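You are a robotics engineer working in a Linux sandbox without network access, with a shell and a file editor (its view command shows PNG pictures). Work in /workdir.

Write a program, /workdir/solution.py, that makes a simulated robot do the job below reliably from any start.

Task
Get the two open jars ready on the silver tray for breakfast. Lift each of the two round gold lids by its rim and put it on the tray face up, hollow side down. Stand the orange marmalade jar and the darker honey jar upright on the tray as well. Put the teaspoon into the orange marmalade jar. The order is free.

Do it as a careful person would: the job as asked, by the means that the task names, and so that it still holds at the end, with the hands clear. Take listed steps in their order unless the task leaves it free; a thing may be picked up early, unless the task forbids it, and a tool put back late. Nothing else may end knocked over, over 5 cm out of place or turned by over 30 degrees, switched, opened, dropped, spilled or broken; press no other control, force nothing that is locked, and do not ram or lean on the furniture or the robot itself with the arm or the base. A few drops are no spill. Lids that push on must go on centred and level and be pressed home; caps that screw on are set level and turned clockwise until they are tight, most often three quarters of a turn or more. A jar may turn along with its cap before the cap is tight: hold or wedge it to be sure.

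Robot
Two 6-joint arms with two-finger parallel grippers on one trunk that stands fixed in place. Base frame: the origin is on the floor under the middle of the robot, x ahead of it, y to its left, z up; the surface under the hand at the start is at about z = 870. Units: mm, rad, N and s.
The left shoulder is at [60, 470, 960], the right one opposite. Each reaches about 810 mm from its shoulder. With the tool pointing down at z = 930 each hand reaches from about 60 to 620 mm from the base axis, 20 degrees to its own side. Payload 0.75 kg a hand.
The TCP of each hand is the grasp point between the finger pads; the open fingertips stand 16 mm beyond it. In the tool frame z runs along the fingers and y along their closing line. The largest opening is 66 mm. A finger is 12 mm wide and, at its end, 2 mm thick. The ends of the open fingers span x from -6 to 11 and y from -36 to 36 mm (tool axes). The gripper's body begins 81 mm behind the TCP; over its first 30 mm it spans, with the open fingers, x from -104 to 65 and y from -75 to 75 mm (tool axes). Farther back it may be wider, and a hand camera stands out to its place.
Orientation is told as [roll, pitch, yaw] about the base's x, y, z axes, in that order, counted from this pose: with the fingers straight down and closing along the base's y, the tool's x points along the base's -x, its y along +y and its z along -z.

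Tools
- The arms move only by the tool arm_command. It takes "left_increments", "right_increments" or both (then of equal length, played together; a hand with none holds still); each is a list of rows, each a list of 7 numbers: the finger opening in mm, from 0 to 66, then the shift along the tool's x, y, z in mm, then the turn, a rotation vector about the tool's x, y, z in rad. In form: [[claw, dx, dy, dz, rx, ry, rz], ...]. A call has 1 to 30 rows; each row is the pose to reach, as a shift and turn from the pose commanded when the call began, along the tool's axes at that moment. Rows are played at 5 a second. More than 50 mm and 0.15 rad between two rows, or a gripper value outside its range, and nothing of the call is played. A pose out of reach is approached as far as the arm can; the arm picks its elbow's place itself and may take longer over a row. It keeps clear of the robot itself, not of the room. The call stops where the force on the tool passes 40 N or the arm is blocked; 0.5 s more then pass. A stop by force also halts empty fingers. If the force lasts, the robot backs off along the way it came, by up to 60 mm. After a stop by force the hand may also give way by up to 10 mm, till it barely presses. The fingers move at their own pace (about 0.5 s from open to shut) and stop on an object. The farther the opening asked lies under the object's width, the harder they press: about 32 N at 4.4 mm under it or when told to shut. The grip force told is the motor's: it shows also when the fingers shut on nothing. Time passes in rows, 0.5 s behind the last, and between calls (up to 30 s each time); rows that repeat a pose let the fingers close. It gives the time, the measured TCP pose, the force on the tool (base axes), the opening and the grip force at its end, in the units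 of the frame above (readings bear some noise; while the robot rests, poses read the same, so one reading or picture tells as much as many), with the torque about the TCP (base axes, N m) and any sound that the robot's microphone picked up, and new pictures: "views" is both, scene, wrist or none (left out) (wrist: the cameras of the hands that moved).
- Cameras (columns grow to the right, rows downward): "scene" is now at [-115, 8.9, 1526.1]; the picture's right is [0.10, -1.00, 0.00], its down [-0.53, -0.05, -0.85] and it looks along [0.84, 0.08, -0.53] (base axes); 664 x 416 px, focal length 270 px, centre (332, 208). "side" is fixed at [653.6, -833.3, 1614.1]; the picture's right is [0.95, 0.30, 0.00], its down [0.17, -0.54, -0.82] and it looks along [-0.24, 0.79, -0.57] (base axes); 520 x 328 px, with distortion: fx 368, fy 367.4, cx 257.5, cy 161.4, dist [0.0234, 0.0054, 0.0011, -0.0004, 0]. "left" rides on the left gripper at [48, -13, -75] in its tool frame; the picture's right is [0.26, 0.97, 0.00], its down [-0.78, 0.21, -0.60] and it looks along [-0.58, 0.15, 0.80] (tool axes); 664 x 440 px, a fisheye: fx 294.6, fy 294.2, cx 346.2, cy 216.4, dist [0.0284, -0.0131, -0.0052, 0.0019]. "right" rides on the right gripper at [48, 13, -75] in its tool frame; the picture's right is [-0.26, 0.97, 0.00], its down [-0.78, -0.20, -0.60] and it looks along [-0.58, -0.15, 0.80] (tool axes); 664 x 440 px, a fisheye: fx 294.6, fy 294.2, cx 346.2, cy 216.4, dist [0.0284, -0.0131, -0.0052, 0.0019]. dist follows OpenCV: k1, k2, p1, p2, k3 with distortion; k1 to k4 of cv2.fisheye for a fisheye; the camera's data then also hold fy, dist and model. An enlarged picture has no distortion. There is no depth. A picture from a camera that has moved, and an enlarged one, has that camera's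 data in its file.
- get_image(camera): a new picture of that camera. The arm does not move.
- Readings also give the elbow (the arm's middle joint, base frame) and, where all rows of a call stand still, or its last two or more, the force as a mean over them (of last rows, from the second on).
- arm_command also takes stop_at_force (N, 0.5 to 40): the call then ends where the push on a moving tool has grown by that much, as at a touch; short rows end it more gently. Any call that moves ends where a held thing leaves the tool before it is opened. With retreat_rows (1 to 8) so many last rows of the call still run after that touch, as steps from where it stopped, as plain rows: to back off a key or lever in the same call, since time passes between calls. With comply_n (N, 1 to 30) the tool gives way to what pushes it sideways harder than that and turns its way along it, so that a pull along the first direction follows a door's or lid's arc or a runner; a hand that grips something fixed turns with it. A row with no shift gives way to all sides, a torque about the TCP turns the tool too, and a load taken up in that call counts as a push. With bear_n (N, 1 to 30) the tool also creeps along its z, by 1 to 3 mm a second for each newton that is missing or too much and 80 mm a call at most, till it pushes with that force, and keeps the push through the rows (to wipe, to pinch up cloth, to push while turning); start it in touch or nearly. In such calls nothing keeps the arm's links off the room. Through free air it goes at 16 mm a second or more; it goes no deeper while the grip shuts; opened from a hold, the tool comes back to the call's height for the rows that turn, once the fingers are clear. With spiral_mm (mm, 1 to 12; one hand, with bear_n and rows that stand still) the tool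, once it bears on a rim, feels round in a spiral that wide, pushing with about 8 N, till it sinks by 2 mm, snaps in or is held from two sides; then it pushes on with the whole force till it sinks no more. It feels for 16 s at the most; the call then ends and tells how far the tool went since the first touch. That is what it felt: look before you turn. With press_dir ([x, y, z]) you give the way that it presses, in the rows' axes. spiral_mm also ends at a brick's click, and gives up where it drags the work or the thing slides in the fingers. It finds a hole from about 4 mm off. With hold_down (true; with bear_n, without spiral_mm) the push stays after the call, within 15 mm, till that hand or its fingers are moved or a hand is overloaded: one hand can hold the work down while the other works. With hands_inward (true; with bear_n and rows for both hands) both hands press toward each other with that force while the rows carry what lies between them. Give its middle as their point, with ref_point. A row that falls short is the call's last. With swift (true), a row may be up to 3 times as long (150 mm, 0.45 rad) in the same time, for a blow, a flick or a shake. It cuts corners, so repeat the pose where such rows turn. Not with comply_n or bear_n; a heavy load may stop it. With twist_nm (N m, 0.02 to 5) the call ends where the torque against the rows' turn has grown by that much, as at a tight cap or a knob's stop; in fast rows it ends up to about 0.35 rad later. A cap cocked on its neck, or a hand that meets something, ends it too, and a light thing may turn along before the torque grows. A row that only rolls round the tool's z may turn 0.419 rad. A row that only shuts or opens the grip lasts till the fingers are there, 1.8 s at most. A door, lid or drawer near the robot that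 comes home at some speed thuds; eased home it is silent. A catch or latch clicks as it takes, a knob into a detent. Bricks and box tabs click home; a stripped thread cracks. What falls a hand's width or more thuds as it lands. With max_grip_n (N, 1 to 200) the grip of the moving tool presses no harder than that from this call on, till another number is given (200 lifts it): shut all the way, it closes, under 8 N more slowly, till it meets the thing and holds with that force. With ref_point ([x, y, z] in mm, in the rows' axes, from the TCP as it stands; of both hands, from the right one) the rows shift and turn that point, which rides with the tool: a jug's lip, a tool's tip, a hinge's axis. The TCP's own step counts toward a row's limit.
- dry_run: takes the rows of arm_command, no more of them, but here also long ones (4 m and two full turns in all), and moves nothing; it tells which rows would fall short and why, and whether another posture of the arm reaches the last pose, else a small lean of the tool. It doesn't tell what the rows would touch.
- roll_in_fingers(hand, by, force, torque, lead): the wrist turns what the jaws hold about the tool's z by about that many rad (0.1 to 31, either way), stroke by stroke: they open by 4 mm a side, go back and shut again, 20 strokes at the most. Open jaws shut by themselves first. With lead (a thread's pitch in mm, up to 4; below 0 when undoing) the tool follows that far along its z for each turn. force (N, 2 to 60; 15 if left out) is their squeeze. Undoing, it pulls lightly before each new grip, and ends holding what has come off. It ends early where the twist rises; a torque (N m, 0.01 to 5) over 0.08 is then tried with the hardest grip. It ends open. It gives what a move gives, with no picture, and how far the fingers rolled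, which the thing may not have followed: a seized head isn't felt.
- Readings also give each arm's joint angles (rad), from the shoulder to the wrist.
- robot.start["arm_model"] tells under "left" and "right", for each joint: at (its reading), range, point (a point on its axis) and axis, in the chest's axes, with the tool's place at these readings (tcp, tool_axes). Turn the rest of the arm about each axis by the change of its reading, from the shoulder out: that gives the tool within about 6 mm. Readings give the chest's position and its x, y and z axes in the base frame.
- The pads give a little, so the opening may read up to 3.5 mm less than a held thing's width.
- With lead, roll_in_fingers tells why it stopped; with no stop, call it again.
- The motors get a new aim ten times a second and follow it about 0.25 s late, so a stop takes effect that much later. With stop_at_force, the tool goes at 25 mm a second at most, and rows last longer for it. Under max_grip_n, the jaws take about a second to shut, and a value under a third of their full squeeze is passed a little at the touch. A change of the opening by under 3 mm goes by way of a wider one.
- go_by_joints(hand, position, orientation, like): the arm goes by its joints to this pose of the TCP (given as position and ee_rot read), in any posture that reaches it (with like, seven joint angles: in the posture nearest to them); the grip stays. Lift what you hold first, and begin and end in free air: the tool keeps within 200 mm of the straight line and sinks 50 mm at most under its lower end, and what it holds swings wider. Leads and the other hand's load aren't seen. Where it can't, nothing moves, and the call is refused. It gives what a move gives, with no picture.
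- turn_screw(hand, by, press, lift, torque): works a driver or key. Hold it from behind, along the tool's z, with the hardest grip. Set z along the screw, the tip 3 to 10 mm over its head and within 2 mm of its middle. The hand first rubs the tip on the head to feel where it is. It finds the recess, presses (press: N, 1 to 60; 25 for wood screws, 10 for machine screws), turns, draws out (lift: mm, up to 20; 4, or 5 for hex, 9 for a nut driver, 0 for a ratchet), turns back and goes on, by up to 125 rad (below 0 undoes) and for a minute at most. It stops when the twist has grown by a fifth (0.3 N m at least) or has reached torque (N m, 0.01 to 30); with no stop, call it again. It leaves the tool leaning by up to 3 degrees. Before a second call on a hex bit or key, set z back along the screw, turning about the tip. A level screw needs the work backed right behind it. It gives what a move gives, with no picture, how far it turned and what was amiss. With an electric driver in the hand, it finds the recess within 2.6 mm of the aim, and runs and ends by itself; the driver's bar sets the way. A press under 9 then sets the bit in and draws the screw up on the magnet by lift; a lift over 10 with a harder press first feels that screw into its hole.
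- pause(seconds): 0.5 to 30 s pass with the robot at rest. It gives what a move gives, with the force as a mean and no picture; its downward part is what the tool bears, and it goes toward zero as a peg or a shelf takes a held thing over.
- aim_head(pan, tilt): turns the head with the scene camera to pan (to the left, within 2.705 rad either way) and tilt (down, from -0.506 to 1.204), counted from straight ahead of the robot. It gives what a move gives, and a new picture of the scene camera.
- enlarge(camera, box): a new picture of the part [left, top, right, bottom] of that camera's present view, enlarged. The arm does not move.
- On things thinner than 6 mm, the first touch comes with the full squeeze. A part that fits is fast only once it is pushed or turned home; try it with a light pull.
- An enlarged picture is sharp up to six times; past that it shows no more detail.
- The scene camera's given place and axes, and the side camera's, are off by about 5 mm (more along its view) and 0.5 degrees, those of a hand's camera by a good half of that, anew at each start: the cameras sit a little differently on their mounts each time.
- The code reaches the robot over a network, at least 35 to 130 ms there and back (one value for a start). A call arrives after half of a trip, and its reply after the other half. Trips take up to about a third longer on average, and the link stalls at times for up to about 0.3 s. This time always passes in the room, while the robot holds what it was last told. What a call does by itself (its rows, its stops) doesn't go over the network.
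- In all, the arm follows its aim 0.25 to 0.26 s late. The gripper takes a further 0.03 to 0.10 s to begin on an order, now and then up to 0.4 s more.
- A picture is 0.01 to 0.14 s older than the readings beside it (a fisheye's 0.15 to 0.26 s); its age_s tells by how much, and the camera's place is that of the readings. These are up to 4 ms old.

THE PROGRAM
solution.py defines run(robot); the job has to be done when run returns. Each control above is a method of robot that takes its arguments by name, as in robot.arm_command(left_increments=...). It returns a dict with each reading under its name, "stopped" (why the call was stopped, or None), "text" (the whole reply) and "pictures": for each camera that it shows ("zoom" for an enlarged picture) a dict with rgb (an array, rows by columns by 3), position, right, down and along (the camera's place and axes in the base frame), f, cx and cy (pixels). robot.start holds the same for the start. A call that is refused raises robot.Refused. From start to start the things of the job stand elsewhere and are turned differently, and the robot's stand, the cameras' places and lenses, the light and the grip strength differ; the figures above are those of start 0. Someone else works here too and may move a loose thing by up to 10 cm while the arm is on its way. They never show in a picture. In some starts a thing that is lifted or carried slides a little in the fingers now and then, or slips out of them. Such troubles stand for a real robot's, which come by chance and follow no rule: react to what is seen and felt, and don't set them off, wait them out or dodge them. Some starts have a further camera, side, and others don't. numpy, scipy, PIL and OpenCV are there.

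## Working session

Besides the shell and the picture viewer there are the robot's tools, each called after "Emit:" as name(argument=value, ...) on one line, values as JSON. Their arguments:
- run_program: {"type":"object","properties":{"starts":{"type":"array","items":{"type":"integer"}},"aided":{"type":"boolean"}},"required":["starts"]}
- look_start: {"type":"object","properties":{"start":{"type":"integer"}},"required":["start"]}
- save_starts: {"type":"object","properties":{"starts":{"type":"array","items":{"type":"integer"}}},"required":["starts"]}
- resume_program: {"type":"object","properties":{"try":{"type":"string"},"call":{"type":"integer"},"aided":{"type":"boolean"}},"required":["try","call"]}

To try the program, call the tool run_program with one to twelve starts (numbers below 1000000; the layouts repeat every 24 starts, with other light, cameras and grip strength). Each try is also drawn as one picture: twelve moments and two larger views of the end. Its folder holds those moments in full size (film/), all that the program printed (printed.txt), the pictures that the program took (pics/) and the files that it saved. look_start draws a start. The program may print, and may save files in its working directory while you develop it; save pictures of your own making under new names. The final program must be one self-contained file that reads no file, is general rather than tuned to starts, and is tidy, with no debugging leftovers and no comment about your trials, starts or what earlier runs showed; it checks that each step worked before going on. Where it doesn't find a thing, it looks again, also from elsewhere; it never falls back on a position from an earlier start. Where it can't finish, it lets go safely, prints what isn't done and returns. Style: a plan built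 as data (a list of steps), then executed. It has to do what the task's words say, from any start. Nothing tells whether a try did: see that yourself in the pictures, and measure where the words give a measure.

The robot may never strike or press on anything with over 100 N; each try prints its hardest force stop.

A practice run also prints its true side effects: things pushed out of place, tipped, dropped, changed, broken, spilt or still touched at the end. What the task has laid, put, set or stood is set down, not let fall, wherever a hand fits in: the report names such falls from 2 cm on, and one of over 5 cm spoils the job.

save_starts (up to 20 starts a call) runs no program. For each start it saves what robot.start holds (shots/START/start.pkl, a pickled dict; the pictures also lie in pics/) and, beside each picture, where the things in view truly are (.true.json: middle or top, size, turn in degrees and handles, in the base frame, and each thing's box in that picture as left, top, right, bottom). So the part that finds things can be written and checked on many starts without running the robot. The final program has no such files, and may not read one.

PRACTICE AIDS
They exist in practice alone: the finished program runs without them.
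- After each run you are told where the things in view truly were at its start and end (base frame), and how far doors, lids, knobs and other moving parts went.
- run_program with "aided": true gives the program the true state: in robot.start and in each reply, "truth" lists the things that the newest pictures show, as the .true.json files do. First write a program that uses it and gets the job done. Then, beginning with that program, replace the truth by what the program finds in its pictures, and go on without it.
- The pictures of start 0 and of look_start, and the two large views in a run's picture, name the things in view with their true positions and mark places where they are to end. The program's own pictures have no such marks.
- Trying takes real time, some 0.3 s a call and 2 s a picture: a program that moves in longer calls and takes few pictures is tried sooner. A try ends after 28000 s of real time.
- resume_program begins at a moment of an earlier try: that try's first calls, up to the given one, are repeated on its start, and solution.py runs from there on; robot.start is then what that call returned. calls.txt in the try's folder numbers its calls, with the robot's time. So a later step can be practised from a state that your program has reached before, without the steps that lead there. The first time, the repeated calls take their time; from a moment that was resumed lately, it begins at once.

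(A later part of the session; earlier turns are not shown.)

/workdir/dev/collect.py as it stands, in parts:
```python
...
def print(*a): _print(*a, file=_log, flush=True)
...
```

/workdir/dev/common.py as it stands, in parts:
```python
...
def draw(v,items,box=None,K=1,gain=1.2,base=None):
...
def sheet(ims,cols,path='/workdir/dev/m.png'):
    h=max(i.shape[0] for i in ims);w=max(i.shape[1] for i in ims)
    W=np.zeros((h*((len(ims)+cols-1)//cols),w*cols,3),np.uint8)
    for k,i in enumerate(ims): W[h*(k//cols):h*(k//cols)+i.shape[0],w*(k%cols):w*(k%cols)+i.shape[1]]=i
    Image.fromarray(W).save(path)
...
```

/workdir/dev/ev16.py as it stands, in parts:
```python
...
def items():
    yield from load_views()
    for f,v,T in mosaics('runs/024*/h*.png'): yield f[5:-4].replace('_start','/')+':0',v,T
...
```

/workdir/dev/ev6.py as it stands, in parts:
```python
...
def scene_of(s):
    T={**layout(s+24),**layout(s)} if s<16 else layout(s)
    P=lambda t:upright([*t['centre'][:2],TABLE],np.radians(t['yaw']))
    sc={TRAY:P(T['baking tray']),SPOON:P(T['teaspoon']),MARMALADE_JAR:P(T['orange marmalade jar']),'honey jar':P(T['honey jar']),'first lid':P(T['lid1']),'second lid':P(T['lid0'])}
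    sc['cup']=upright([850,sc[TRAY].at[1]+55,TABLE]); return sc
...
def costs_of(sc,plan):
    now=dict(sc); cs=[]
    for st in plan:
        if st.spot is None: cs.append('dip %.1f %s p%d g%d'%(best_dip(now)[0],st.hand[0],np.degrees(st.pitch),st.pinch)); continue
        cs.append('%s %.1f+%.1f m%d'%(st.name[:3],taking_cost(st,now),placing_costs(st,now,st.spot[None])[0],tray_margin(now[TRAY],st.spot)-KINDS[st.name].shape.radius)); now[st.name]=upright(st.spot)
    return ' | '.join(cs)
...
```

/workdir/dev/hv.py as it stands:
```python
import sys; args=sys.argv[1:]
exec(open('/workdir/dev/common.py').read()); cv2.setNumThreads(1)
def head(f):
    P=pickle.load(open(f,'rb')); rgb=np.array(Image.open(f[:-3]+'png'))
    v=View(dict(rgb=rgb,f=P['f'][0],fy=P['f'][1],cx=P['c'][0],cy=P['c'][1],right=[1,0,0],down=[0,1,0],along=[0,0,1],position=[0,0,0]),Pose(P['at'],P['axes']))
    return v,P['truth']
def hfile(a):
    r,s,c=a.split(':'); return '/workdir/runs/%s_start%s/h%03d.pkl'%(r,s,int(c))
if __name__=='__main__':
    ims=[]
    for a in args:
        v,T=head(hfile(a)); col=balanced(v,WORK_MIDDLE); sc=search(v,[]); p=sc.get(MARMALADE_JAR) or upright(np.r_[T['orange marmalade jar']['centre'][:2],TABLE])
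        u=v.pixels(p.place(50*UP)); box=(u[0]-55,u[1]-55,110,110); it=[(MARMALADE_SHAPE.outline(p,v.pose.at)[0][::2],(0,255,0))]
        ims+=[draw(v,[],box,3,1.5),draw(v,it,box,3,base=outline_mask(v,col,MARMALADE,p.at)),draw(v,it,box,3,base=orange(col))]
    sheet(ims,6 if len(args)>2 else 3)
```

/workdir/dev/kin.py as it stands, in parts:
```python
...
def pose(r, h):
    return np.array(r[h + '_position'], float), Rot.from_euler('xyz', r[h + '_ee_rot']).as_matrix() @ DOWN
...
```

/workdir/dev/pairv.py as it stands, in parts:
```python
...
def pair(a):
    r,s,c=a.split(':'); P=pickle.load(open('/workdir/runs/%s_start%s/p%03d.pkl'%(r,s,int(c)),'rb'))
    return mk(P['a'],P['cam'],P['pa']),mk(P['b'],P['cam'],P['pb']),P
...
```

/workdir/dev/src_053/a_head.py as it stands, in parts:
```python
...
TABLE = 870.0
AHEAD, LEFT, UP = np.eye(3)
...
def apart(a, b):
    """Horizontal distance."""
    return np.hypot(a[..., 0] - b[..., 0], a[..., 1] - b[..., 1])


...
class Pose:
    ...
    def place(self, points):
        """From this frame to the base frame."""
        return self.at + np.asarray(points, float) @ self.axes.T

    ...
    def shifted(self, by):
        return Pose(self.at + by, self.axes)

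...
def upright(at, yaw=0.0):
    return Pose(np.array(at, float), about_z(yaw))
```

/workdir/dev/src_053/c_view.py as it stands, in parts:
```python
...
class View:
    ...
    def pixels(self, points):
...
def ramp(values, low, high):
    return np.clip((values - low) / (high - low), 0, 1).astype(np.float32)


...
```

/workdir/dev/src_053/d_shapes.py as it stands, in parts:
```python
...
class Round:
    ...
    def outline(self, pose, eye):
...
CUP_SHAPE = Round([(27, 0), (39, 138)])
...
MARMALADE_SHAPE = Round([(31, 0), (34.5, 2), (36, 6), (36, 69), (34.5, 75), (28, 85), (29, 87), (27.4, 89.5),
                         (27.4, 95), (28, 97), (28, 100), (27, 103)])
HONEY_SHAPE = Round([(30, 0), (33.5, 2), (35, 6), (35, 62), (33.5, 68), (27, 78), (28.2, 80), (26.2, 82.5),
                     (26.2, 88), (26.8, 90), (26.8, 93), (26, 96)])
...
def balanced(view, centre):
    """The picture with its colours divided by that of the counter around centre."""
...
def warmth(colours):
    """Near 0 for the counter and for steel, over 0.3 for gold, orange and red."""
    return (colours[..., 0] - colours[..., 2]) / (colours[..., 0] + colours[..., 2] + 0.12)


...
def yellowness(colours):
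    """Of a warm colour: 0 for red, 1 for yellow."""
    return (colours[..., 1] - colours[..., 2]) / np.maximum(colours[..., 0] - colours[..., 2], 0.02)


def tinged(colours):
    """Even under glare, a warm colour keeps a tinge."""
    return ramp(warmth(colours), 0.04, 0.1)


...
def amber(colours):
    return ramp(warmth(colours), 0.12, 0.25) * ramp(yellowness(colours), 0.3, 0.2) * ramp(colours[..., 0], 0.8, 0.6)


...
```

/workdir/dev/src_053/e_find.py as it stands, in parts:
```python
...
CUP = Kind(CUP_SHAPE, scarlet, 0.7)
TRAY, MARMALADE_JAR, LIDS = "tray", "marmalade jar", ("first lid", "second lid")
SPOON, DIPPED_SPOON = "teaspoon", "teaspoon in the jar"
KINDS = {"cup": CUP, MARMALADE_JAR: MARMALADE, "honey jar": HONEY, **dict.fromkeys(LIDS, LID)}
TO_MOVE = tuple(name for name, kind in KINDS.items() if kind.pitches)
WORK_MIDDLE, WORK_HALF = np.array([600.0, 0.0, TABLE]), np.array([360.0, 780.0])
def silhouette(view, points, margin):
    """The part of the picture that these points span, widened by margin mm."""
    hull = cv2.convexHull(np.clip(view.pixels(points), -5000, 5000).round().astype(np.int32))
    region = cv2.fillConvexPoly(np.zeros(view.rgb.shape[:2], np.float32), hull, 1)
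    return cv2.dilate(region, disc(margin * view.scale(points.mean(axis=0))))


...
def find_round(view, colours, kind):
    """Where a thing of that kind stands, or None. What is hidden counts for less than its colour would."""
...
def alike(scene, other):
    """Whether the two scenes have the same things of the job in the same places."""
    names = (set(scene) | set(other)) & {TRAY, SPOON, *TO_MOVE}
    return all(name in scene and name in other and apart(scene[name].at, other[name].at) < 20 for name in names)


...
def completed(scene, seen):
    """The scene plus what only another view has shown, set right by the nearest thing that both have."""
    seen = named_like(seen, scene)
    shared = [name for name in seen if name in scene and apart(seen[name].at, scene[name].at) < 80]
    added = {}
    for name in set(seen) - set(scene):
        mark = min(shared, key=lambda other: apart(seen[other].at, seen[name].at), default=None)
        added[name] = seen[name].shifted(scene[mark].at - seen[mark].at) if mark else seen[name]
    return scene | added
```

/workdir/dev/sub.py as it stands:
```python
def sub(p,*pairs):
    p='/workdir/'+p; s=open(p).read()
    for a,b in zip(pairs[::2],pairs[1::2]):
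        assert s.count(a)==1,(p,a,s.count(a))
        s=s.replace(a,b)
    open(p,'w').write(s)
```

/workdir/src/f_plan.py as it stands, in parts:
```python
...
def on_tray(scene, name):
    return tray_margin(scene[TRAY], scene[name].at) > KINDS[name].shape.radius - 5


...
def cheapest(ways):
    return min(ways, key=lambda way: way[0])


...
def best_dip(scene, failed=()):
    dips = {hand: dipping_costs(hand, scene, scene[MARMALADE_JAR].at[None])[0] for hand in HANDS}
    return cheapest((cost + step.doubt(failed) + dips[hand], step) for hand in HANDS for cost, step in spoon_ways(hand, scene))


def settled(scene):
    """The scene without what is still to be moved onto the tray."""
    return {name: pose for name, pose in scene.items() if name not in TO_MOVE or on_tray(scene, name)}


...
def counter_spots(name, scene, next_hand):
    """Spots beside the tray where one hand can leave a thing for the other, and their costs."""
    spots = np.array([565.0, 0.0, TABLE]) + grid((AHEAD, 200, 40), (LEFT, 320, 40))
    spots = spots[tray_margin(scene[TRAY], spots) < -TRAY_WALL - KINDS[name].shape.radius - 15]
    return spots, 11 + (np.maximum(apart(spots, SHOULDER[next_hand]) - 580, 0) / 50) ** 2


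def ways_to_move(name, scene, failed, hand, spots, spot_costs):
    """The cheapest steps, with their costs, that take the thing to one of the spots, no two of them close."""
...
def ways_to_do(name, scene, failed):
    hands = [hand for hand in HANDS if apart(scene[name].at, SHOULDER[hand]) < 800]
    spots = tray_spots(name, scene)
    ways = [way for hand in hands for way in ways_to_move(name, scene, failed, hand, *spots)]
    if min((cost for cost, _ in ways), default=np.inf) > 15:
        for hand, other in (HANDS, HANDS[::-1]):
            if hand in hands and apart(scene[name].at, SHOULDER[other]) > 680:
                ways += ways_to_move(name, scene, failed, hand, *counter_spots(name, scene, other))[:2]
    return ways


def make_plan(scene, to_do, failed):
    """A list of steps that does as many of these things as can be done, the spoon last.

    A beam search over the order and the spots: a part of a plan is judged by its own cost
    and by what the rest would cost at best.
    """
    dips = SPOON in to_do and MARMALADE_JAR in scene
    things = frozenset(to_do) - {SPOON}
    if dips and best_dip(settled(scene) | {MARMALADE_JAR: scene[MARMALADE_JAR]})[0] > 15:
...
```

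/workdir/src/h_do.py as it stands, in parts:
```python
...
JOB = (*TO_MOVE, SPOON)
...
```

View /workdir/dev/m.png

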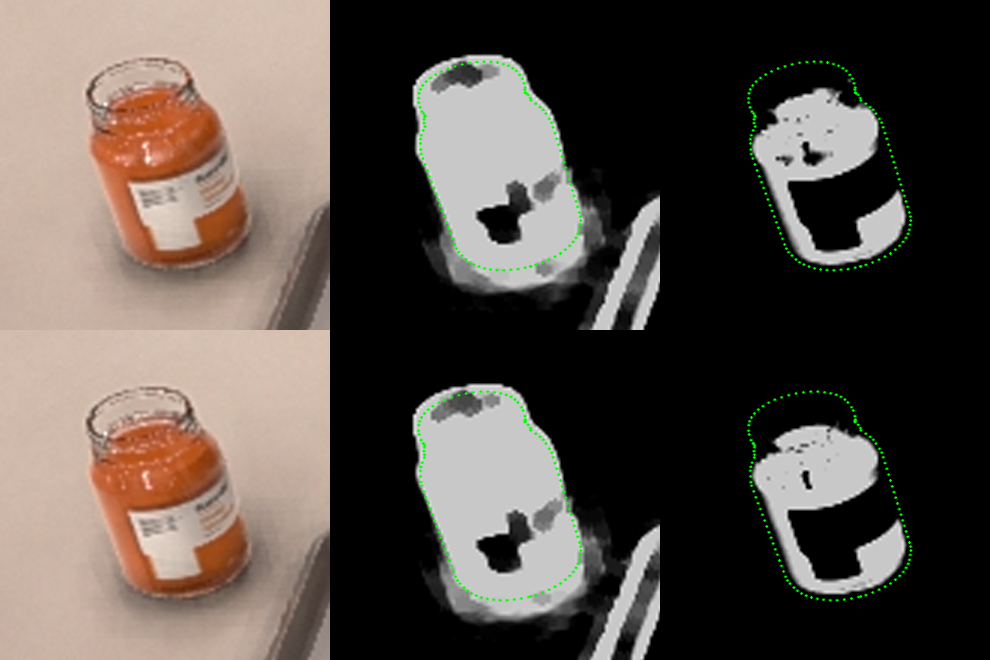

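```bash
cd /workdir && cat > dev/hh.py <<'E'
import sys; A=sys.argv[1:]; sys.argv=sys.argv[:1]; __name__='x'; exec(open('/workdir/dev/hv.py').read())
ims=[]
for a in A:
    v,T=head(hfile(a)); col=balanced(v,WORK_MIDDLE); p=upright(np.r_[T['honey jar']['centre'][:2],TABLE])
    u=v.pixels(p.place(50*UP)); box=(u[0]-45,u[1]-45,90,90); it=[(p.place(HONEY_SHAPE.core),(0,255,0))]
    ims+=[draw(v,[],box,3,1.5),draw(v,it,box,3,base=amber(col)),draw(v,[],box,3,base=ramp(yellowness(col),0,0.5)*tinged(col)),draw(v,[],box,3,base=np.clip(col[...,0],0,1))]
    m=(warmth(col)>.25)[int(box[1]):int(box[1])+90,int(box[0]):int(box[0])+90]; c=col[int(box[1]):int(box[1])+90,int(box[0]):int(box[0])+90][m]
    print(a,T['honey jar'],'yell',np.percentile(yellowness(c),[10,50,90]).round(2).tolist(),'red',np.percentile(c[:,0],[10,50,90]).round(2).tolist())
sheet(ims,4)
E
python dev/hh.py 054:136:7 054:136:39 054:136:91; awk '$1>=7 && $1<=34' runs/054_start136/log.txt | cut -c1-200
```

```text
054:136:7 {'name': 'honey jar', 'centre': [719.0, -130.0, 918.0], 'size': [70.0, 70.0, 96.0], 'yaw': -118.0, 'tilt': 0, 'foot_top_z': [870.0, 966.0]} yell [0.02, 0.11, 0.61] red [0.52, 0.61, 0.7]
054:136:39 {'name': 'honey jar', 'centre': [701.0, -135.0, 918.0], 'size': [70.0, 70.0, 96.0], 'yaw': -116.0, 'tilt': 0, 'foot_top_z': [870.0, 966.0]} yell [0.04, 0.1, 0.62] red [0.6, 0.84, 0.93]
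054:136:91 {'name': 'honey jar', 'centre': [701.0, -135.0, 918.0], 'size': [70.0, 70.0, 96.0], 'yaw': -116.0, 'tilt': 0, 'foot_top_z': [870.0, 966.0]} yell [0.04, 0.1, 0.62] red [0.6, 0.84, 0.92]
  7    10 scene tea [402. 334.][6. 6.] mar [735. 422.][8. 6.] cup [917. 200.] tra [614. 148.][4. 3.] fir [527. 411.][7. 6.] hon [ 728. -130.][ 9. -0.] sec [ 528. -115.][ 8. -0.] 0.97 /0.79/1.0 0.63 /0
  7    10 STEP honey jar right 75 0.0 30 [572.  36. 870.]
 18    46  sight honey jar sup 0.88 vis 0.94 cov 0.44 at [ 718.2 -129.7  871.9] moved [-10.1   0.3   1.9] tilt [-1.9 -1.5] mount 1.00 true [719.0, -130.0] foot [870.0, 966.0] tilt 0 yaw -118.0
 20    48  sight honey jar sup 0.91 vis 0.85 cov 0.37 at [ 720.  -131.   872.1] moved [ 1.8 -1.3  0.2] tilt [-2.7 -1.2] mount 1.00 true [719.0, -130.0] foot [870.0, 966.0] tilt 0 yaw -118.0
 22    51  sight honey jar sup 0.73 vis 0.39 cov 0.84 at [ 725.1 -140.8  872.1] moved [ 5.1 -9.8 -0. ] tilt [-2.1 -0.2] mount 1.00 true [719.0, -130.0] foot [870.0, 966.0] tilt 0 yaw -118.0
 24    52  sight honey jar sup 0.73 vis 0.39 cov 1.04 at [ 725.5 -140.7  872.1] moved [0.4 0.1 0. ] tilt [-1.7 -0.3] mount 1.00 true [719.0, -130.0] foot [870.0, 966.0] tilt 0 yaw -118.0
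 25    55   grasp err [-0.2  3.2  0.8] deg [0.1 0.1 0.4] w 65.8 F [-25.4  -1.4   1.2] q [0.46, 0.82, 1.13, -0.0, -0.14, 0.0]
 27    58   gripped err [-0.4  1.8  1. ] deg [0.4 0.1 0.3] w 53.3 F [-1.5 -1.3  0.5] q [0.46, 0.82, 1.13, -0.01, -0.14, 0.01]
 28    62   drawn err [0.6 0.8 0. ] deg [ 0.3 -0.2 -0.1] w 53.3 F [26.9 -0.3 -8.1] q [0.46, 0.71, 1.33, 0.01, -0.24, 0.01]
 30    66 STOPPED stopped in row 7 (right hand): the held thing left the tool; the commanded pose is now the measured one
 34    75 TROUBLE the right arm was stopped: stopped in row 7 (right hand): the held thing left the tool; the commanded pose is now the measured one
```

View /workdir/dev/m.png

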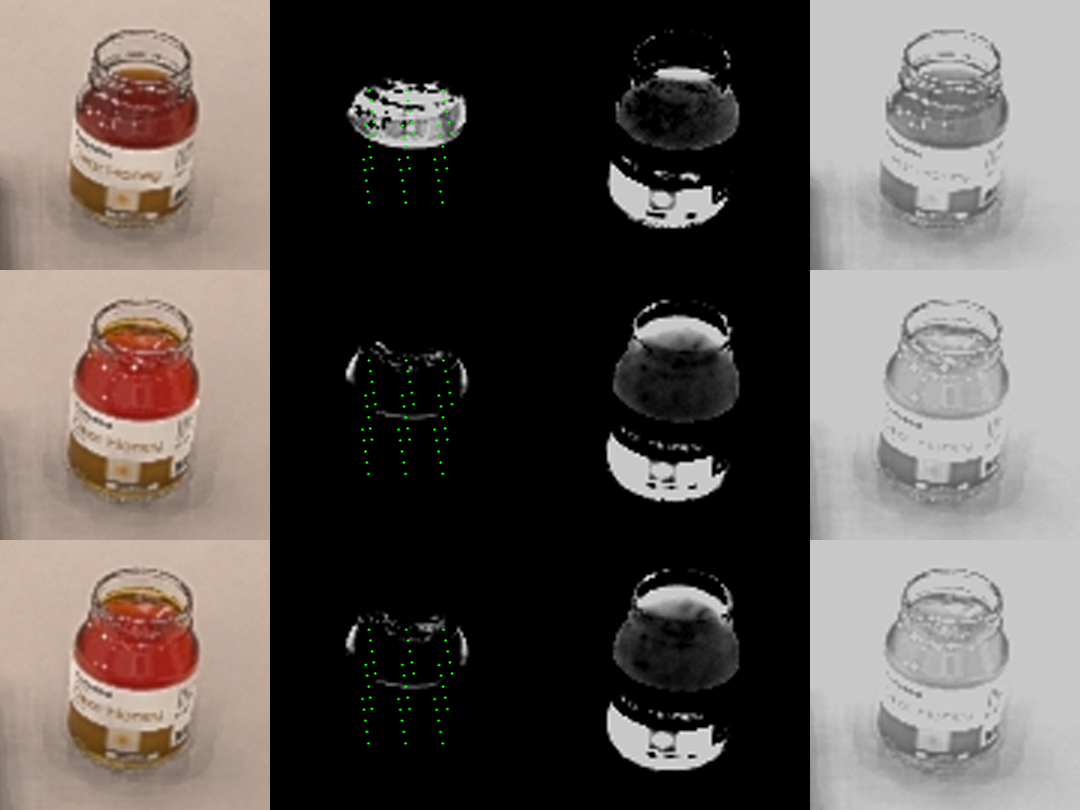

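```bash
cd /workdir && awk '$1>=284' runs/054_start136/log.txt | grep -v -E 'NOTE| scene ' | cut -c1-190; echo; awk '$1>=170' runs/054_start138/log.txt | grep -v -E 'NOTE| scene ' | cut -c1-190; echo;  awk '$1>=70 && $1<=83' runs/054_start123/log.txt | cut -c1-200
```

```text
284   571   spoon gripped err [-0.4  0.4 13.5] deg [ 0.2 -0.4  0.1] w 7.2 F [ 1.6 -0.4  0.4] q [-0.5, 0.32, 1.74, -0.0, 1.08, 1.44]
285   573   look spoon lifted true [414.0, 235.0] foot [894.0, 916.0] tilt 15 yaw -105.0
288   584   dip err [-0.2 -0.6  3.2] deg [ 0.2 -0.1  0.1] w 1.8 F [4.4 0.1 8. ] q [-0.49, 0.53, 1.23, -0.0, 0.05, 2.97]
288   584   look dip true [680.0, 148.0] foot [986.0, 1121.0] tilt 115 yaw -129.0
289   584   below 0.74 area 1463
290   586   dip err [ 0.7  2.4 21.3] deg [-0.7 -2.5  0.6] w 1.7 F [21.6  1.9  9.9] q [-0.49, 0.52, 1.33, -0.01, -0.08, 2.96]
290   586   look dip true [673.0, 150.0] foot [975.0, 1106.0] tilt 118 yaw -122.0
291   588   dip err [ 0.5  1.7 19.9] deg [-1.3 -2.4  0.5] w 1.7 F [ 6.   2.2 10.4] q [-0.49, 0.52, 1.34, -0.0, -0.08, 2.95]
291   588   look dip true [672.0, 148.0] foot [974.0, 1104.0] tilt 119 yaw -122.0
297   605   touch [ 2.5 -2.6 -4.5 -4.7]
302   613   look spoon left true [430.0, 231.0] foot [866.0, 889.0] tilt 18 yaw -89.0
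302   613 TROUBLE the teaspoon does not go into the jar
330   665 STEP teaspoon left 0 0.0 0.0 -51
333   681  sight marmalade jar sup 0.88 vis 1.00 cov 0.85 at [647.7 159.6 870. ] moved [-13.2   7.5   0. ] tilt [ 2.9 -5.6] mount 1.00 true [648.0, 148.0] foot [874.0, 977.0] tilt 0 yaw -18.
335   683  sight marmalade jar sup 0.81 vis 1.00 cov 0.72 at [645.4 151.5 867.6] moved [-2.3 -8.1 -2.4] tilt [ 3.2 -6.4] mount 1.00 true [648.0, 148.0] foot [874.0, 977.0] tilt 0 yaw -18.0
341   696  spoon 0.79 [430.5 240.  858. ] moved [ -7.   5. -12.] yaw -94.5 true [430.0, 231.0] foot [866.0, 889.0] tilt 18 yaw -89.0
343   698  spoon 0.69 [427.5 230.  854. ] moved [ -3. -10.  -4.] yaw -97.0 true [430.0, 231.0] foot [866.0, 889.0] tilt 18 yaw -89.0
346   704   touch [1.4 1.5 1.6]
348   706   spoon gripped err [ 0.8 -0.1 15.6] deg [ 0.4 -0.7  0. ] w 7.7 F [-1.1 -0.5  0.4] q [-0.48, 0.33, 1.73, -0.01, 1.07, 1.22]
349   708   look spoon lifted true [429.0, 232.0] foot [894.0, 917.0] tilt 16 yaw -91.0
352   718   pair 1.22 tilt 75 [ 6.   0.  15.8] true [675.0, 151.0] foot [1010.0, 1152.0] tilt 88 yaw -142.0
353   720   dip err [ 0.6 -0.4 -0. ] deg [0.1 0.2 0.1] w 7.5 F [26.6 -1.3  1.3] q [-0.49, 0.51, 1.23, -0.0, 0.08, 2.97]
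353   720   look dip true [671.0, 153.0] foot [980.0, 1122.0] tilt 88 yaw -141.0
354   720   below 0.93 area 1318
355   722   dip err [ 0.5 -0.8  5.8] deg [ 0.1 -0.5 -0.1] w 7.5 F [12.2  0.3  4. ] q [-0.49, 0.51, 1.34, -0.0, -0.04, 2.97]
355   722   look dip true [663.0, 153.0] foot [952.0, 1094.0] tilt 88 yaw -140.0
356   725   dip err [-0.6 -2.7  2.4] deg [-0.  -0.4 -0.2] w 7.5 F [2.4 0.8 5.6] q [-0.5, 0.59, 1.46, -0.0, -0.24, 2.97]
356   725   look dip true [657.0, 153.0] foot [879.0, 1021.0] tilt 88 yaw -140.0
360   732   look spoon left true [658.0, 147.0] foot [874.0, 1017.0] tilt 84 yaw -155.0

171   304  sight marmalade jar sup 0.77 vis 1.00 cov 0.74 at [605.1 219.  875.6] moved [-1.2 -9.2  0.6] tilt [-0.5  0.9] mount 1.00 true [608.0, 228.0] foot [874.0, 977.0] tilt 0 yaw 46.0
178   318  spoon 0.70 [337.5 238.5 872. ] moved [5. 1. 2.] yaw 15.7 true [328.0, 232.0] foot [870.0, 884.0] tilt 0 yaw 17.0
180   320  spoon 0.78 [334.5 234.5 872. ] moved [-3. -4.  0.] yaw 14.0 true [328.0, 232.0] foot [870.0, 884.0] tilt 0 yaw 17.0
187   329   touch [  0.6  -3.7  -8.  -11.7 -15.4 -17.2 -17.2]
189   331   spoon gripped err [ 1.1 -0.3 -3.1] deg [-0.1 -0.7  0.3] w 8.2 F [3.3 0.9 0. ] q [-0.83, 0.09, 2.08, 0.0, 0.96, -1.08]
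190   333   look spoon lifted true [327.0, 232.0] foot [897.0, 914.0] tilt 2 yaw 16.0
191   337 STOPPED stopped in row 12 (left hand): the held thing left the tool; the commanded pose is now the measured one
195   343   look spoon left true [304.0, 229.0] foot [863.0, 888.0] tilt 13 yaw 1.0
195   343 TROUBLE the left arm was stopped: stopped in row 12 (left hand): the held thing left the tool; the commanded pose is now the measured one
200   349 STEP teaspoon left 0 0.0 0.0 -51
203   364  sight marmalade jar sup 0.89 vis 0.96 cov 0.87 at [606.3 228.  874.9] moved [-14.8  -9.    4.9] tilt [0.8 1.3] mount 1.00 true [608.0, 228.0] foot [874.0, 977.0] tilt 0 yaw 46.0
205   366  sight marmalade jar sup 0.79 vis 1.00 cov 0.75 at [604.8 219.1 875.8] moved [-1.5 -8.9  0.9] tilt [-0.3  0.9] mount 1.00 true [608.0, 228.0] foot [874.0, 977.0] tilt 0 yaw 46.0
212   380  spoon 0.60 [312.  233.5 872. ] moved [7. 3. 2.] yaw -3.4 true [304.0, 229.0] foot [863.0, 888.0] tilt 13 yaw 1.0
214   382  spoon 0.65 [309.  230.5 870. ] moved [-3. -3. -2.] yaw -5.2 true [304.0, 229.0] foot [863.0, 888.0] tilt 13 yaw 1.0
228   401   look spoon left true [304.0, 229.0] foot [863.0, 888.0] tilt 13 yaw 1.0
228   401 TROUBLE the left hand felt nothing under it
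233   407 STEP teaspoon left 0 0.0 0.0 -38
236   421  sight marmalade jar sup 0.94 vis 1.00 cov 0.86 at [607.9 228.  874.6] moved [-12.6  -8.8   4.6] tilt [-0.4  0.8] mount 1.00 true [608.0, 228.0] foot [874.0, 977.0] tilt 0 yaw 46.0
238   423  sight marmalade jar sup 0.80 vis 1.00 cov 0.65 at [607.9 221.1 874.3] moved [-0.1 -6.9 -0.3] tilt [-1.7 -1. ] mount 1.00 true [608.0, 228.0] foot [874.0, 977.0] tilt 0 yaw 46.0
245   437  spoon 0.53 [313.  233.5 870. ] moved [8. 3. 0.] yaw -3.4 true [304.0, 229.0] foot [863.0, 888.0] tilt 13 yaw 1.0
247   439  spoon 0.68 [308.  231.5 870. ] moved [-5. -2.  0.] yaw -3.4 true [304.0, 229.0] foot [863.0, 888.0] tilt 13 yaw 1.0
254   448   touch [  0.4  -3.8  -7.8 -11.7 -15.  -15.1 -15.1]
256   451 MOVED teaspoon [304.0, 229.0, 876.0] -> [303.0, 233.0, 880.0] yaw 1.0 -> 11.0 tilt 88
256   451   spoon gripped err [ 1.3  0.2 -0.5] deg [-0.  -0.9  0.3] w 1.4 F [2.  0.5 0.6] q [-0.84, 0.04, 2.15, 0.0, 0.94, -0.78]
257   453   look spoon lifted true [302.0, 233.0] foot [884.0, 933.0] tilt 88 yaw 10.0
261   466   dip err [ 0.7 -0.8 -0.2] deg [-0.1 -0.2 -0.2] w 1.4 F [-2.3 -0.7  2.8] q [-0.46, 0.3, 1.6, 0.0, -0.09, -2.97]
261   466   look dip true [622.0, 207.0] foot [985.0, 1125.0] tilt 94 yaw 166.0
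262   466   below 0.78 area 2945
263   468   dip err [0.3 0.3 0.1] deg [ 0.1  0.  -0. ] w 1.4 F [2.  1.3 6.3] q [-0.45, 0.31, 1.7, 0.0, -0.19, -2.97]
263   468   look dip true [616.0, 217.0] foot [952.0, 1092.0] tilt 94 yaw 165.0
264   470   dip err [0.2 0.  0.3] deg [ 0.1  0.2 -0.1] w 1.4 F [ 1.9 -0.5  5.8] q [-0.44, 0.38, 1.8, 0.0, -0.36, -2.97]
264   470   look dip true [612.0, 226.0] foot [895.0, 1036.0] tilt 94 yaw 166.0
268   477   look spoon left true [612.0, 225.0] foot [873.0, 1014.0] tilt 92 yaw 163.0

 70   134 scene tra [ 540. -296.][-20.   3.] hon [ 709. -547.][-31.  14.] sec [ 521. -185.][-12.   3.] cup [ 825. -242.] tea [ 295. -272.][-15.   6.] mar [615.  77.][-12.   1.] fir [ 506. -387.][-16. 
 70   134 STEP honey jar right 75 0.0 0 [ 594.2 -408.9  870. ]
 73   144  sight honey jar sup 0.84 vis 1.00 cov 0.37 at [ 738.5 -555.4  866.3] moved [29.1 -7.9 -3.7] tilt [-3.1  2.6] mount 1.00 true [740.0, -561.0] foot [870.0, 966.0] tilt 0 yaw -34.0
 75   145  sight honey jar sup 0.81 vis 1.00 cov 0.39 at [ 741.1 -553.6  866.7] moved [2.6 1.8 0.4] tilt [-3.2  2.6] mount 1.00 true [740.0, -561.0] foot [870.0, 966.0] tilt 0 yaw -34.0
 77   148  sight honey jar sup 0.80 vis 0.91 cov 0.41 at [ 741.8 -552.1  866.8] moved [0.7 1.4 0.1] tilt [-2.9  2.9] mount 1.00 true [740.0, -561.0] foot [870.0, 966.0] tilt 0 yaw -34.0
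 79   150  sight honey jar sup 0.35 vis 0.42 cov 0.26 at [ 744.7 -536.7  869.2] moved [ 2.9 15.5  2.4] tilt [-3.1  1.9] mount 1.00 true [740.0, -561.0] foot [870.0, 966.0] tilt 0 yaw -34.0
 82   157 TROUBLE the right hand does not see the honey jar where it was
```

```bash
cd /workdir && cat > dev/pl143.py <<'E'
exec(open('dev/common.py').read())
P=lambda x,y,a=0:upright([x,y,TABLE],np.radians(a))
sc={SPOON:P(352,110,-152),TRAY:P(598,-132,3),'second lid':P(482,145),'honey jar':P(684,-496),MARMALADE_JAR:P(718,166),'first lid':P(483,-378),'cup':P(869,-69)}
for n in TO_MOVE: print(n,[(round(c,1),s.hand,round(np.degrees(s.pitch)),s.draw,s.spot[:2]) for c,s in ways_to_do(n,sc,[])])
t=time.time(); plan=make_plan(sc,list(JOB),[]); print(time.time()-t)
for s in plan: print(s.name,s.hand,round(np.degrees(s.pitch)),s.draw,s.spot)
E
python dev/pl143.py
```

```text
marmalade jar [(np.float64(13.4), 'left', 65, 30, array([483.2, -81.9])), (np.float64(17.3), 'left', 75, 0, array([539.1, -79. ])), (np.float64(50.9), 'left', 75, 0, array([ 486.2, -137.9]))]
honey jar [(np.float64(1.4), 'right', 45, 0, array([ 628.2, -172.5])), (np.float64(1.6), 'right', 45, 0, array([ 572.2, -175.4])), (np.float64(1.7), 'right', 45, 0, array([ 597.3, -118. ])), (np.float64(1.9), 'right', 45, 0, array([ 516.3, -178.3]))]
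first lid [(np.float64(0.8), 'right', 25, 0, array([ 515.6, -164.4])), (np.float64(1.0), 'right', 25, 0, array([ 512.6, -108.4])), (np.float64(1.1), 'right', 25, 0, array([ 571.5, -161.4])), (np.float64(1.7), 'right', 35, 0, array([ 568.6, -105.5]))]
second lid [(np.float64(11.5), 'left', 35, 0, array([483.2, -81.9])), (np.float64(19.1), 'left', 45, 0, array([539.1, -79. ])), (np.float64(21.8), 'left', 45, 0, array([ 472.2, -138.6]))]
20.295055866241455
marmalade jar left 65 30 [483.2 -81.9 870. ]
honey jar right 45 0 [ 628.9 -186.5  870. ]
first lid right 25 0 [ 489.1 -193.8  870. ]
teaspoon left 0 0.0 None
```

```bash
cd /workdir && cat > dev/pl143b.py <<'E'
exec(open('dev/common.py').read())
P=lambda x,y,a=0:upright([x,y,TABLE],np.radians(a))
sc={SPOON:P(352,110,-152),TRAY:P(590,-132,3),'second lid':P(482,145),'honey jar':P(672,-179),MARMALADE_JAR:P(505,-94),'first lid':P(492,-192),'cup':P(869,-69)}
show=lambda w:[(round(float(c),1),s.hand,round(np.degrees(s.pitch)),s.draw,s.spot[:2].round().tolist()) for c,s in w]
for n in TO_MOVE: print(n,show(ways_to_do(n,sc,[])))
w=ways_to_do('second lid',sc,[])
for c,s in w: print(show(ways_to_do('second lid',sc|{'second lid':upright(s.spot)},[])))
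print(show(ways_to_move('second lid',sc,[],'left',*counter_spots('second lid',sc,'right'))))
t=time.time(); plan=make_plan(sc,['second lid',SPOON],[]); print(time.time()-t)
for s in plan: print(s.name,s.hand,round(np.degrees(s.pitch)),s.draw,s.spot)
E
python dev/pl143b.py
```

```text
marmalade jar [(13.8, 'left', 75, 0, [531.0, -79.0]), (14.6, 'left', 65, 30, [475.0, -82.0]), (61.6, 'left', 75, 0, [586.0, -62.0]), (4.6, 'right', 45, 0, [475.0, -82.0]), (11.1, 'right', 45, 0, [531.0, -79.0]), (42.5, 'right', 55, 0, [587.0, -76.0]), (46.3, 'right', 45, 0, [576.0, -133.0])]
honey jar [(1.2, 'right', 65, 0, [690.0, -169.0]), (10.2, 'right', 75, 0, [701.0, -112.0]), (11.5, 'right', 55, 0, [646.0, -129.0])]
first lid [(2.5, 'right', 25, 0, [481.0, -194.0]), (4.2, 'right', 25, 0, [551.0, -190.0])]
second lid [(13.5, 'left', 25, 0, [405.0, 40.0]), (15.3, 'left', 25, 0, [445.0, 80.0])]
[]
[]
[(13.5, 'left', 25, 0, [405.0, 40.0]), (15.3, 'left', 25, 0, [445.0, 80.0]), (19.2, 'left', 25, 0, [525.0, 80.0]), (20.9, 'left', 12, 0, [485.0, 120.0])]
0.5879111289978027
teaspoon left 0 0.0 None
```

```bash
cd /workdir && python - <<'E'
s=open('src/f_plan.py').read()
i=s.index('def make_plan(')
s=s[:i]+'''def best_order(scene, things, dips, failed, first=frozenset()):
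    """The cheapest steps that were found for these things, as (cost, steps, things left out).

    A beam search over the order and the spots: a part of a plan is judged by its own cost
    and by what the rest would cost at best.
    """
    least = {name: 0.0 if on_tray(scene, name) else min([cost for cost, _ in ways_to_do(name, scene, failed)] + [15.0])
             for name in things}
    beam, endings = [(0.0, [], scene, things)], []
    while beam:
        grown = []
        for total, steps, now, left in beam:
            cost, dip = best_dip(now, failed) if dips and on_tray(now, MARMALADE_JAR) else (np.inf, None)
            undone = {name for name in left if not on_tray(now, name)}
            endings.append((total + 200 * len(undone) + min(cost, 190), steps + [dip] * bool(np.isfinite(cost)), undone))
            for name in sorted(left & first or left):
                if sum(step.name == name for step in steps) < 2:
                    for cost, step in ways_to_do(name, now, failed):
                        then = now | {name: upright(step.spot)}
                        rest = left - {name} if on_tray(then, name) else left
                        outlook = total + cost + sum(2.0 if other == name else least[other] for other in rest)
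                        grown.append((outlook, (total + cost, steps + [step], then, rest)))
        beam = []
        for _, entry in sorted(grown, key=lambda pair: pair[0]):
            rivals = [now for _, _, now, left in beam if left == entry[3]]
            if len(beam) < 10 and len(rivals) < 4 and not any(alike(entry[2], now) for now in rivals):
                beam.append(entry)
    return cheapest(endings)


def make_plan(scene, to_do, failed):
    """A list of steps that does as many of these things as can be done, the spoon last.

    What is left out at first is then tried before all else, or with the things on the tray making way for it.
    """
    dips = SPOON in to_do and MARMALADE_JAR in scene
    things, all_things = frozenset(to_do) - {SPOON}, frozenset(TO_MOVE) & set(scene)
    if dips and best_dip(settled(scene) | {MARMALADE_JAR: scene[MARMALADE_JAR]})[0] > 15:
        things = all_things
    plans = [best_order(scene, things, dips, failed)]
    left_out = plans[0][2]
    if left_out:
        plans.append(best_order(scene, things, dips, failed, first=left_out))
    if left_out and things != all_things:
        plans.append(best_order(scene, all_things, dips, failed))
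    return cheapest(plans)[1]

'''
open('src/f_plan.py','w').write(s)
exec(open('dev/sub.py').read())
sub('src/f_plan.py','default=np.inf) > 15:\n        for hand, other','default=np.inf) > 11:\n        for hand, other')
E
python dev/pl143.py | tail -7; python dev/pl143b.py | tail -4; cat dev/lay.py
```

```text
26.355957508087158
first lid right 25 0 [ 515.6 -164.4  870. ]
honey jar right 45 0 [ 628.2 -172.5  870. ]
second lid left 12 0 [405.  40. 870.]
second lid right 35 0 [552.4 -64.3 870. ]
marmalade jar left 65 60 [469.2 -82.7 870. ]
teaspoon left 0 0.0 None
[(13.5, 'left', 25, 0, [405.0, 40.0]), (15.3, 'left', 25, 0, [445.0, 80.0]), (19.2, 'left', 25, 0, [525.0, 80.0]), (20.9, 'left', 12, 0, [485.0, 120.0])]
16.837051153182983
marmalade jar right 45 0 [475.2 -81.9 870. ]
teaspoon left 0 0.0 None
import json,glob
def layout(s):
    T={}
    for f in sorted(glob.glob(f'/workdir/shots/{s}/pics/*.true.json')):
        for t in json.load(open(f))['things']:
            if 'size' not in t: continue
            n=t['name']
            if n=='lid': n='lid%d'%(t['size'][0]>60.5)
            T[n]=t
    return T
```

```bash
cd /workdir && cat > dev/ev48.py <<'E'
import os; os.environ['OMP_NUM_THREADS']='1'; os.environ['OPENBLAS_NUM_THREADS']='1'
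__name__='x'; exec(open('dev/ev6.py').read())
for dx,dy in eval(sys.argv[1]):
  for s in range(24):
    sc={n:p.shifted(np.array([dx*(p.at[0]+100)/700,dy,0])) for n,p in scene_of(s).items()}
    t0=time.time(); plan=make_plan(sc,list(JOB),[]); now=dict(sc)
    for st in plan:
        if st.spot is not None: now[st.name]=upright(st.spot)
    miss=[n for n in TO_MOVE if not on_tray(now,n)]+([] if plan and plan[-1].name==SPOON else [SPOON])
    print(s,dx,dy,'%.0fs'%(time.time()-t0),len(plan),'MISS %s'%miss if miss else '',costs_of(sc,plan),flush=True)
E
(python dev/ev48.py '[(22,-12),(22,12),(-22,12),(-22,-12)]' > dev/ev48.txt 2>&1 &) ; cat dev/ev43.py; cat > dev/ev49.py <<'E'
import sys; sys.argv=sys.argv[:1]; __name__='x'; exec(open('/workdir/dev/hv.py').read())
# colour statistics of cup, honey and marmalade in head views
R=[]
for f in sorted(glob.glob('/workdir/runs/0[45]*_start*/h*.pkl'))[::7]:
    v,T=head(f)
    if 'honey jar' not in T: continue
    col=balanced(v,WORK_MIDDLE); out=[]
    cup=find_round(v,col,CUP)
    for n,p,sh in (('cup',cup,CUP_SHAPE),('hon',upright(np.r_[T['honey jar']['centre'][:2],TABLE]),HONEY_SHAPE),('mar',upright(np.r_[T['orange marmalade jar']['centre'][:2],TABLE]),MARMALADE_SHAPE)):
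        if p is None: out+=[np.nan]*3; continue
        m=(silhouette(v,sh.outline(p,v.pose.at)[0],0)>0)&(warmth(col)>.3)&(yellowness(col)<.5)
        c=col[m] if m.sum()>20 else np.full((1,3),np.nan); out+=[np.median(c[:,0]),np.median(yellowness(c)),np.median(warmth(c))]
    R.append(out)
R=np.array(R); print(len(R)); np.set_printoptions(precision=2); print(np.nanpercentile(R,[0,2,10,50,90,98,100],axis=0))
E
python dev/ev49.py
```

```text
import sys; args=sys.argv[1:]
exec(open('/workdir/dev/common.py').read().replace('/workdir/src/','/workdir/%s/'%args[0])); cv2.setNumThreads(1)
TN={MARMALADE_JAR:'orange marmalade jar','honey jar':'honey jar','first lid':'lid','second lid':'lid'}
rows={}; sup={}
for f in sorted(glob.glob('/workdir/runs/02[67]_*/views.pkl')):
    D=pickle.load(open(f,'rb')); T=list(D['truth'].values())
    for k,d in enumerate(D['views']):
        v=View(dict(rgb=d['rgb'],f=d['focal'][0],fy=d['focal'][1],cx=d['middle'][0],cy=d['middle'][1],model=d['model'],dist=d['dist'],right=[1,0,0],down=[0,1,0],along=[0,0,1],position=[0,0,0]),Pose(d['at'],d['axes']))
        col=balanced(v,WORK_MIDDLE); s=''; tag=f.split('start')[1].split('/')[0]
        for n,kind in KINDS.items():
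            DEBUG.clear(); p=find_round(v,col,kind)
            if p: v.usable=v.usable*(1-silhouette(v,kind.shape.outline(p,v.pose.at)[0],8))
            if n=='cup': continue
            e=p and min([apart(np.array(t['centre']),p.at) for t in T if t['name']==TN[n]]+[999])
            bad=p and e>(30 if k<3 else 70); s+='!' if bad else n[0].upper() if p else '.'
            if bad: print(tag,k,n,round(e),p.at[:2].round(),*DEBUG)
            if kind.glass and len(DEBUG)>1: sup.setdefault((n[:3],k>2),[]).append(float(DEBUG[1].split('/')[1]))
        rows.setdefault(tag,[]).append(s)
A=np.array([[list(s) for s in r] for r in rows.values()])
print('found per view',(~np.isin(A,['.','!'])).sum(0).T.tolist())
for k in sup: print(k,np.sort(sup[k])[:14]*100,np.median(sup[k]))
89
[[0.6  0.05 0.56 0.28 0.02 0.35 0.61 0.33 0.39]
 [0.64 0.06 0.57 0.31 0.04 0.35 0.7  0.34 0.44]
 [0.68 0.06 0.58 0.34 0.05 0.36 0.75 0.35 0.48]
 [0.76 0.07 0.59 0.43 0.08 0.4  0.86 0.36 0.5 ]
 [0.84 0.07 0.62 0.59 0.11 0.45 0.93 0.44 0.53]
 [0.9  0.08 0.63 0.88 0.12 0.48 1.02 0.45 0.54]
 [0.91 0.08 0.63 0.88 0.13 0.49 1.03 0.45 0.54]]
```

```bash
cd /workdir && python dev/ev43.py src | tail -12; python - <<'E'
exec(open('dev/sub.py').read())
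sub('src/d_shapes.py','''ramp(yellowness(colours), 0.3, 0.2) * ramp(colours[..., 0], 0.8, 0.6)''','''ramp(yellowness(colours), 0.3, 0.2)''')
sub('src/e_find.py','''        added[name] = seen[name].shifted(scene[mark].at - seen[mark].at) if mark else seen[name]
    return scene | added''','''        added[name] = seen[name].shifted(scene[mark].at - seen[mark].at) if mark else seen[name]
    taken = [pose.at for name, pose in scene.items() if name in KINDS]
    return scene | {name: pose for name, pose in added.items()
                    if name not in KINDS or all(apart(pose.at, at) > 45 for at in taken)}''')
E
python dev/ev43.py src | tail -22; cat dev/ev42.py | head -30
```

```text
28 5 honey jar 121 [ 681. -573.] 0.6 /0.82/1.0
33 8 marmalade jar 78 [506. 261.] 0.44 /0.60/0.9
35 5 honey jar 70 [ 683. -409.] 0.4 /0.84/1.0
35 8 marmalade jar 83 [615. 229.] 0.51 /0.71/1.0
36 5 honey jar 209 [ 816. -792.] 0.27 /0.36/1.0
47 5 honey jar 173 [ 653. -659.] 0.44 /0.48/1.0
47 6 first lid 87 [422.  76.] 0.81 /0.78/0.5
found per view [[20, 20, 20, 11, 19, 7, 1, 2, 15], [20, 19, 20, 0, 2, 8, 9, 17, 11], [20, 20, 20, 13, 14, 19, 11, 6, 20], [20, 19, 20, 0, 0, 8, 1, 1, 4]]
('mar', False) [63. 66. 67. 67. 67. 68. 68. 69. 69. 70. 70. 71. 71. 71.] 0.77
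('hon', False) [49. 50. 51. 52. 54. 54. 55. 56. 56. 60. 60. 60. 61. 61.] 0.695
('mar', True) [34. 37. 43. 46. 48. 49. 50. 53. 55. 55. 56. 57. 59. 59.] 0.72
('hon', True) [25. 36. 36. 36. 37. 39. 40. 41. 42. 42. 43. 43. 43. 43.] 0.55
27 8 honey jar 113 [ 812. -649.] 0.62 /0.49/1.0
28 3 honey jar 479 [923. -74.] 0.57 /0.51/1.0
28 5 honey jar 121 [ 681. -573.] 0.71 /0.82/1.0
29 3 honey jar 566 [828.  66.] 0.84 /0.45/1.0
30 6 honey jar 546 [875. -23.] 0.85 /0.42/1.0
31 3 honey jar 314 [947. -42.] 0.81 /0.47/0.9
32 5 honey jar 519 [940. 207.] 0.77 /0.41/1.0
33 3 honey jar 419 [835.  34.] 0.58 /0.40/1.0
33 8 marmalade jar 78 [506. 261.] 0.44 /0.60/0.9
35 5 honey jar 70 [ 683. -410.] 0.58 /0.84/1.0
35 8 marmalade jar 83 [615. 229.] 0.51 /0.71/1.0
36 5 honey jar 209 [ 816. -792.] 0.28 /0.36/1.0
45 6 honey jar 420 [922.  73.] 0.92 /0.65/1.0
46 7 honey jar 392 [821. 156.] 0.64 /0.49/0.7
47 5 honey jar 173 [ 653. -660.] 0.57 /0.50/1.0
47 6 honey jar 398 [756. -99.] 0.67 /0.36/1.0
47 6 first lid 87 [422.  76.] 0.81 /0.78/0.5
found per view [[20, 20, 20, 11, 19, 7, 1, 2, 15], [20, 19, 20, 0, 3, 13, 6, 15, 11], [20, 20, 20, 13, 14, 19, 11, 6, 20], [20, 19, 20, 0, 0, 8, 1, 1, 4]]
('mar', False) [63. 66. 67. 67. 67. 68. 68. 69. 69. 70. 70. 71. 71. 71.] 0.77
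('hon', False) [49. 50. 51. 52. 54. 54. 55. 56. 56. 60. 60. 60. 61. 61.] 0.695
('mar', True) [34. 37. 43. 46. 48. 49. 50. 53. 55. 55. 56. 57. 59. 59.] 0.72
('hon', True) [25. 28. 31. 35. 36. 36. 36. 36. 40. 40. 41. 41. 42. 42.] 0.585
import sys; args=sys.argv[1:]
exec(open('/workdir/dev/common.py').read()); cv2.setNumThreads(1)
def sights(pat='0[45]*'):
    for f in sorted(glob.glob('/workdir/runs/%s/s[0-9]*.pkl'%pat)):
        S=pickle.load(open(f,'rb'))
        v=View(dict(rgb=cv2.imdecode(S['rgb'],1),f=S['cam'][0][0],fy=S['cam'][0][1],cx=S['cam'][1][0],cy=S['cam'][1][1],model='fisheye',dist=S['cam'][2],right=[1,0,0],down=[0,1,0],along=[0,0,1],position=[0,0,0]),Pose(*S['view']))
        yield f[14:-4].replace('_start',':').replace('/s',':'),S['name'],v,Pose(*S['tool']),Pose(*S['expected']),Pose(*S['found']),S['support']
def do(v,name,tool,expected,span,mask):
    kind=KINDS[name]; v=copy.copy(v); v.usable=v.usable*silhouette(v,expected.place(380*level(np.arange(0,6.3,0.05))),0)
    toward=level(heading(expected.at-v.pose.at)); shifts=grid((toward,span,3),(np.cross(UP,toward),span+9,3),(UP,min(span,21),3))
    start=seek(v,mask,kind.shape.outline,expected,shifts,3)[0]
    return fit(v,mask,kind.shape.outline,start,expected,tool.at,np.repeat([10,0.06],3)*min(span/18,1),8,1.0)
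def own(v,col,kind,at):
    return cv2.morphologyEx(np.maximum(kind.colour(col),ramp(edginess(col),0.02,0.07)),cv2.MORPH_CLOSE,disc(np.clip(4*v.scale(at),2,4)))
if __name__=='__main__':
  R=[]
  for tag,name,v,tool,expected,found,sup in sights():
    d=apart(tool.at,expected.at)
    if d>50 or tool.at[2]>1020: continue
    col=balanced(v,expected.at); kind=KINDS[name]
    a=do(v,name,tool,expected,6,outline_mask(v,col,kind,expected.at)); b=do(v,name,tool,expected,6,own(v,col,kind,expected.at))
    diff=(b.pose.place(97*UP)-a.pose.place(97*UP))@about_z(heading(tool.axes[:,2])); R.append([a.support,b.support,*diff])
    if min(a.support,b.support)<.5 or np.linalg.norm(diff)>2.5: print(tag,name[:3],'%.2f %.2f'%(a.support,b.support),diff)
  np.set_printoptions(precision=2); print(len(R)); print(np.percentile(R,[2,10,50,90,98],axis=0))
```

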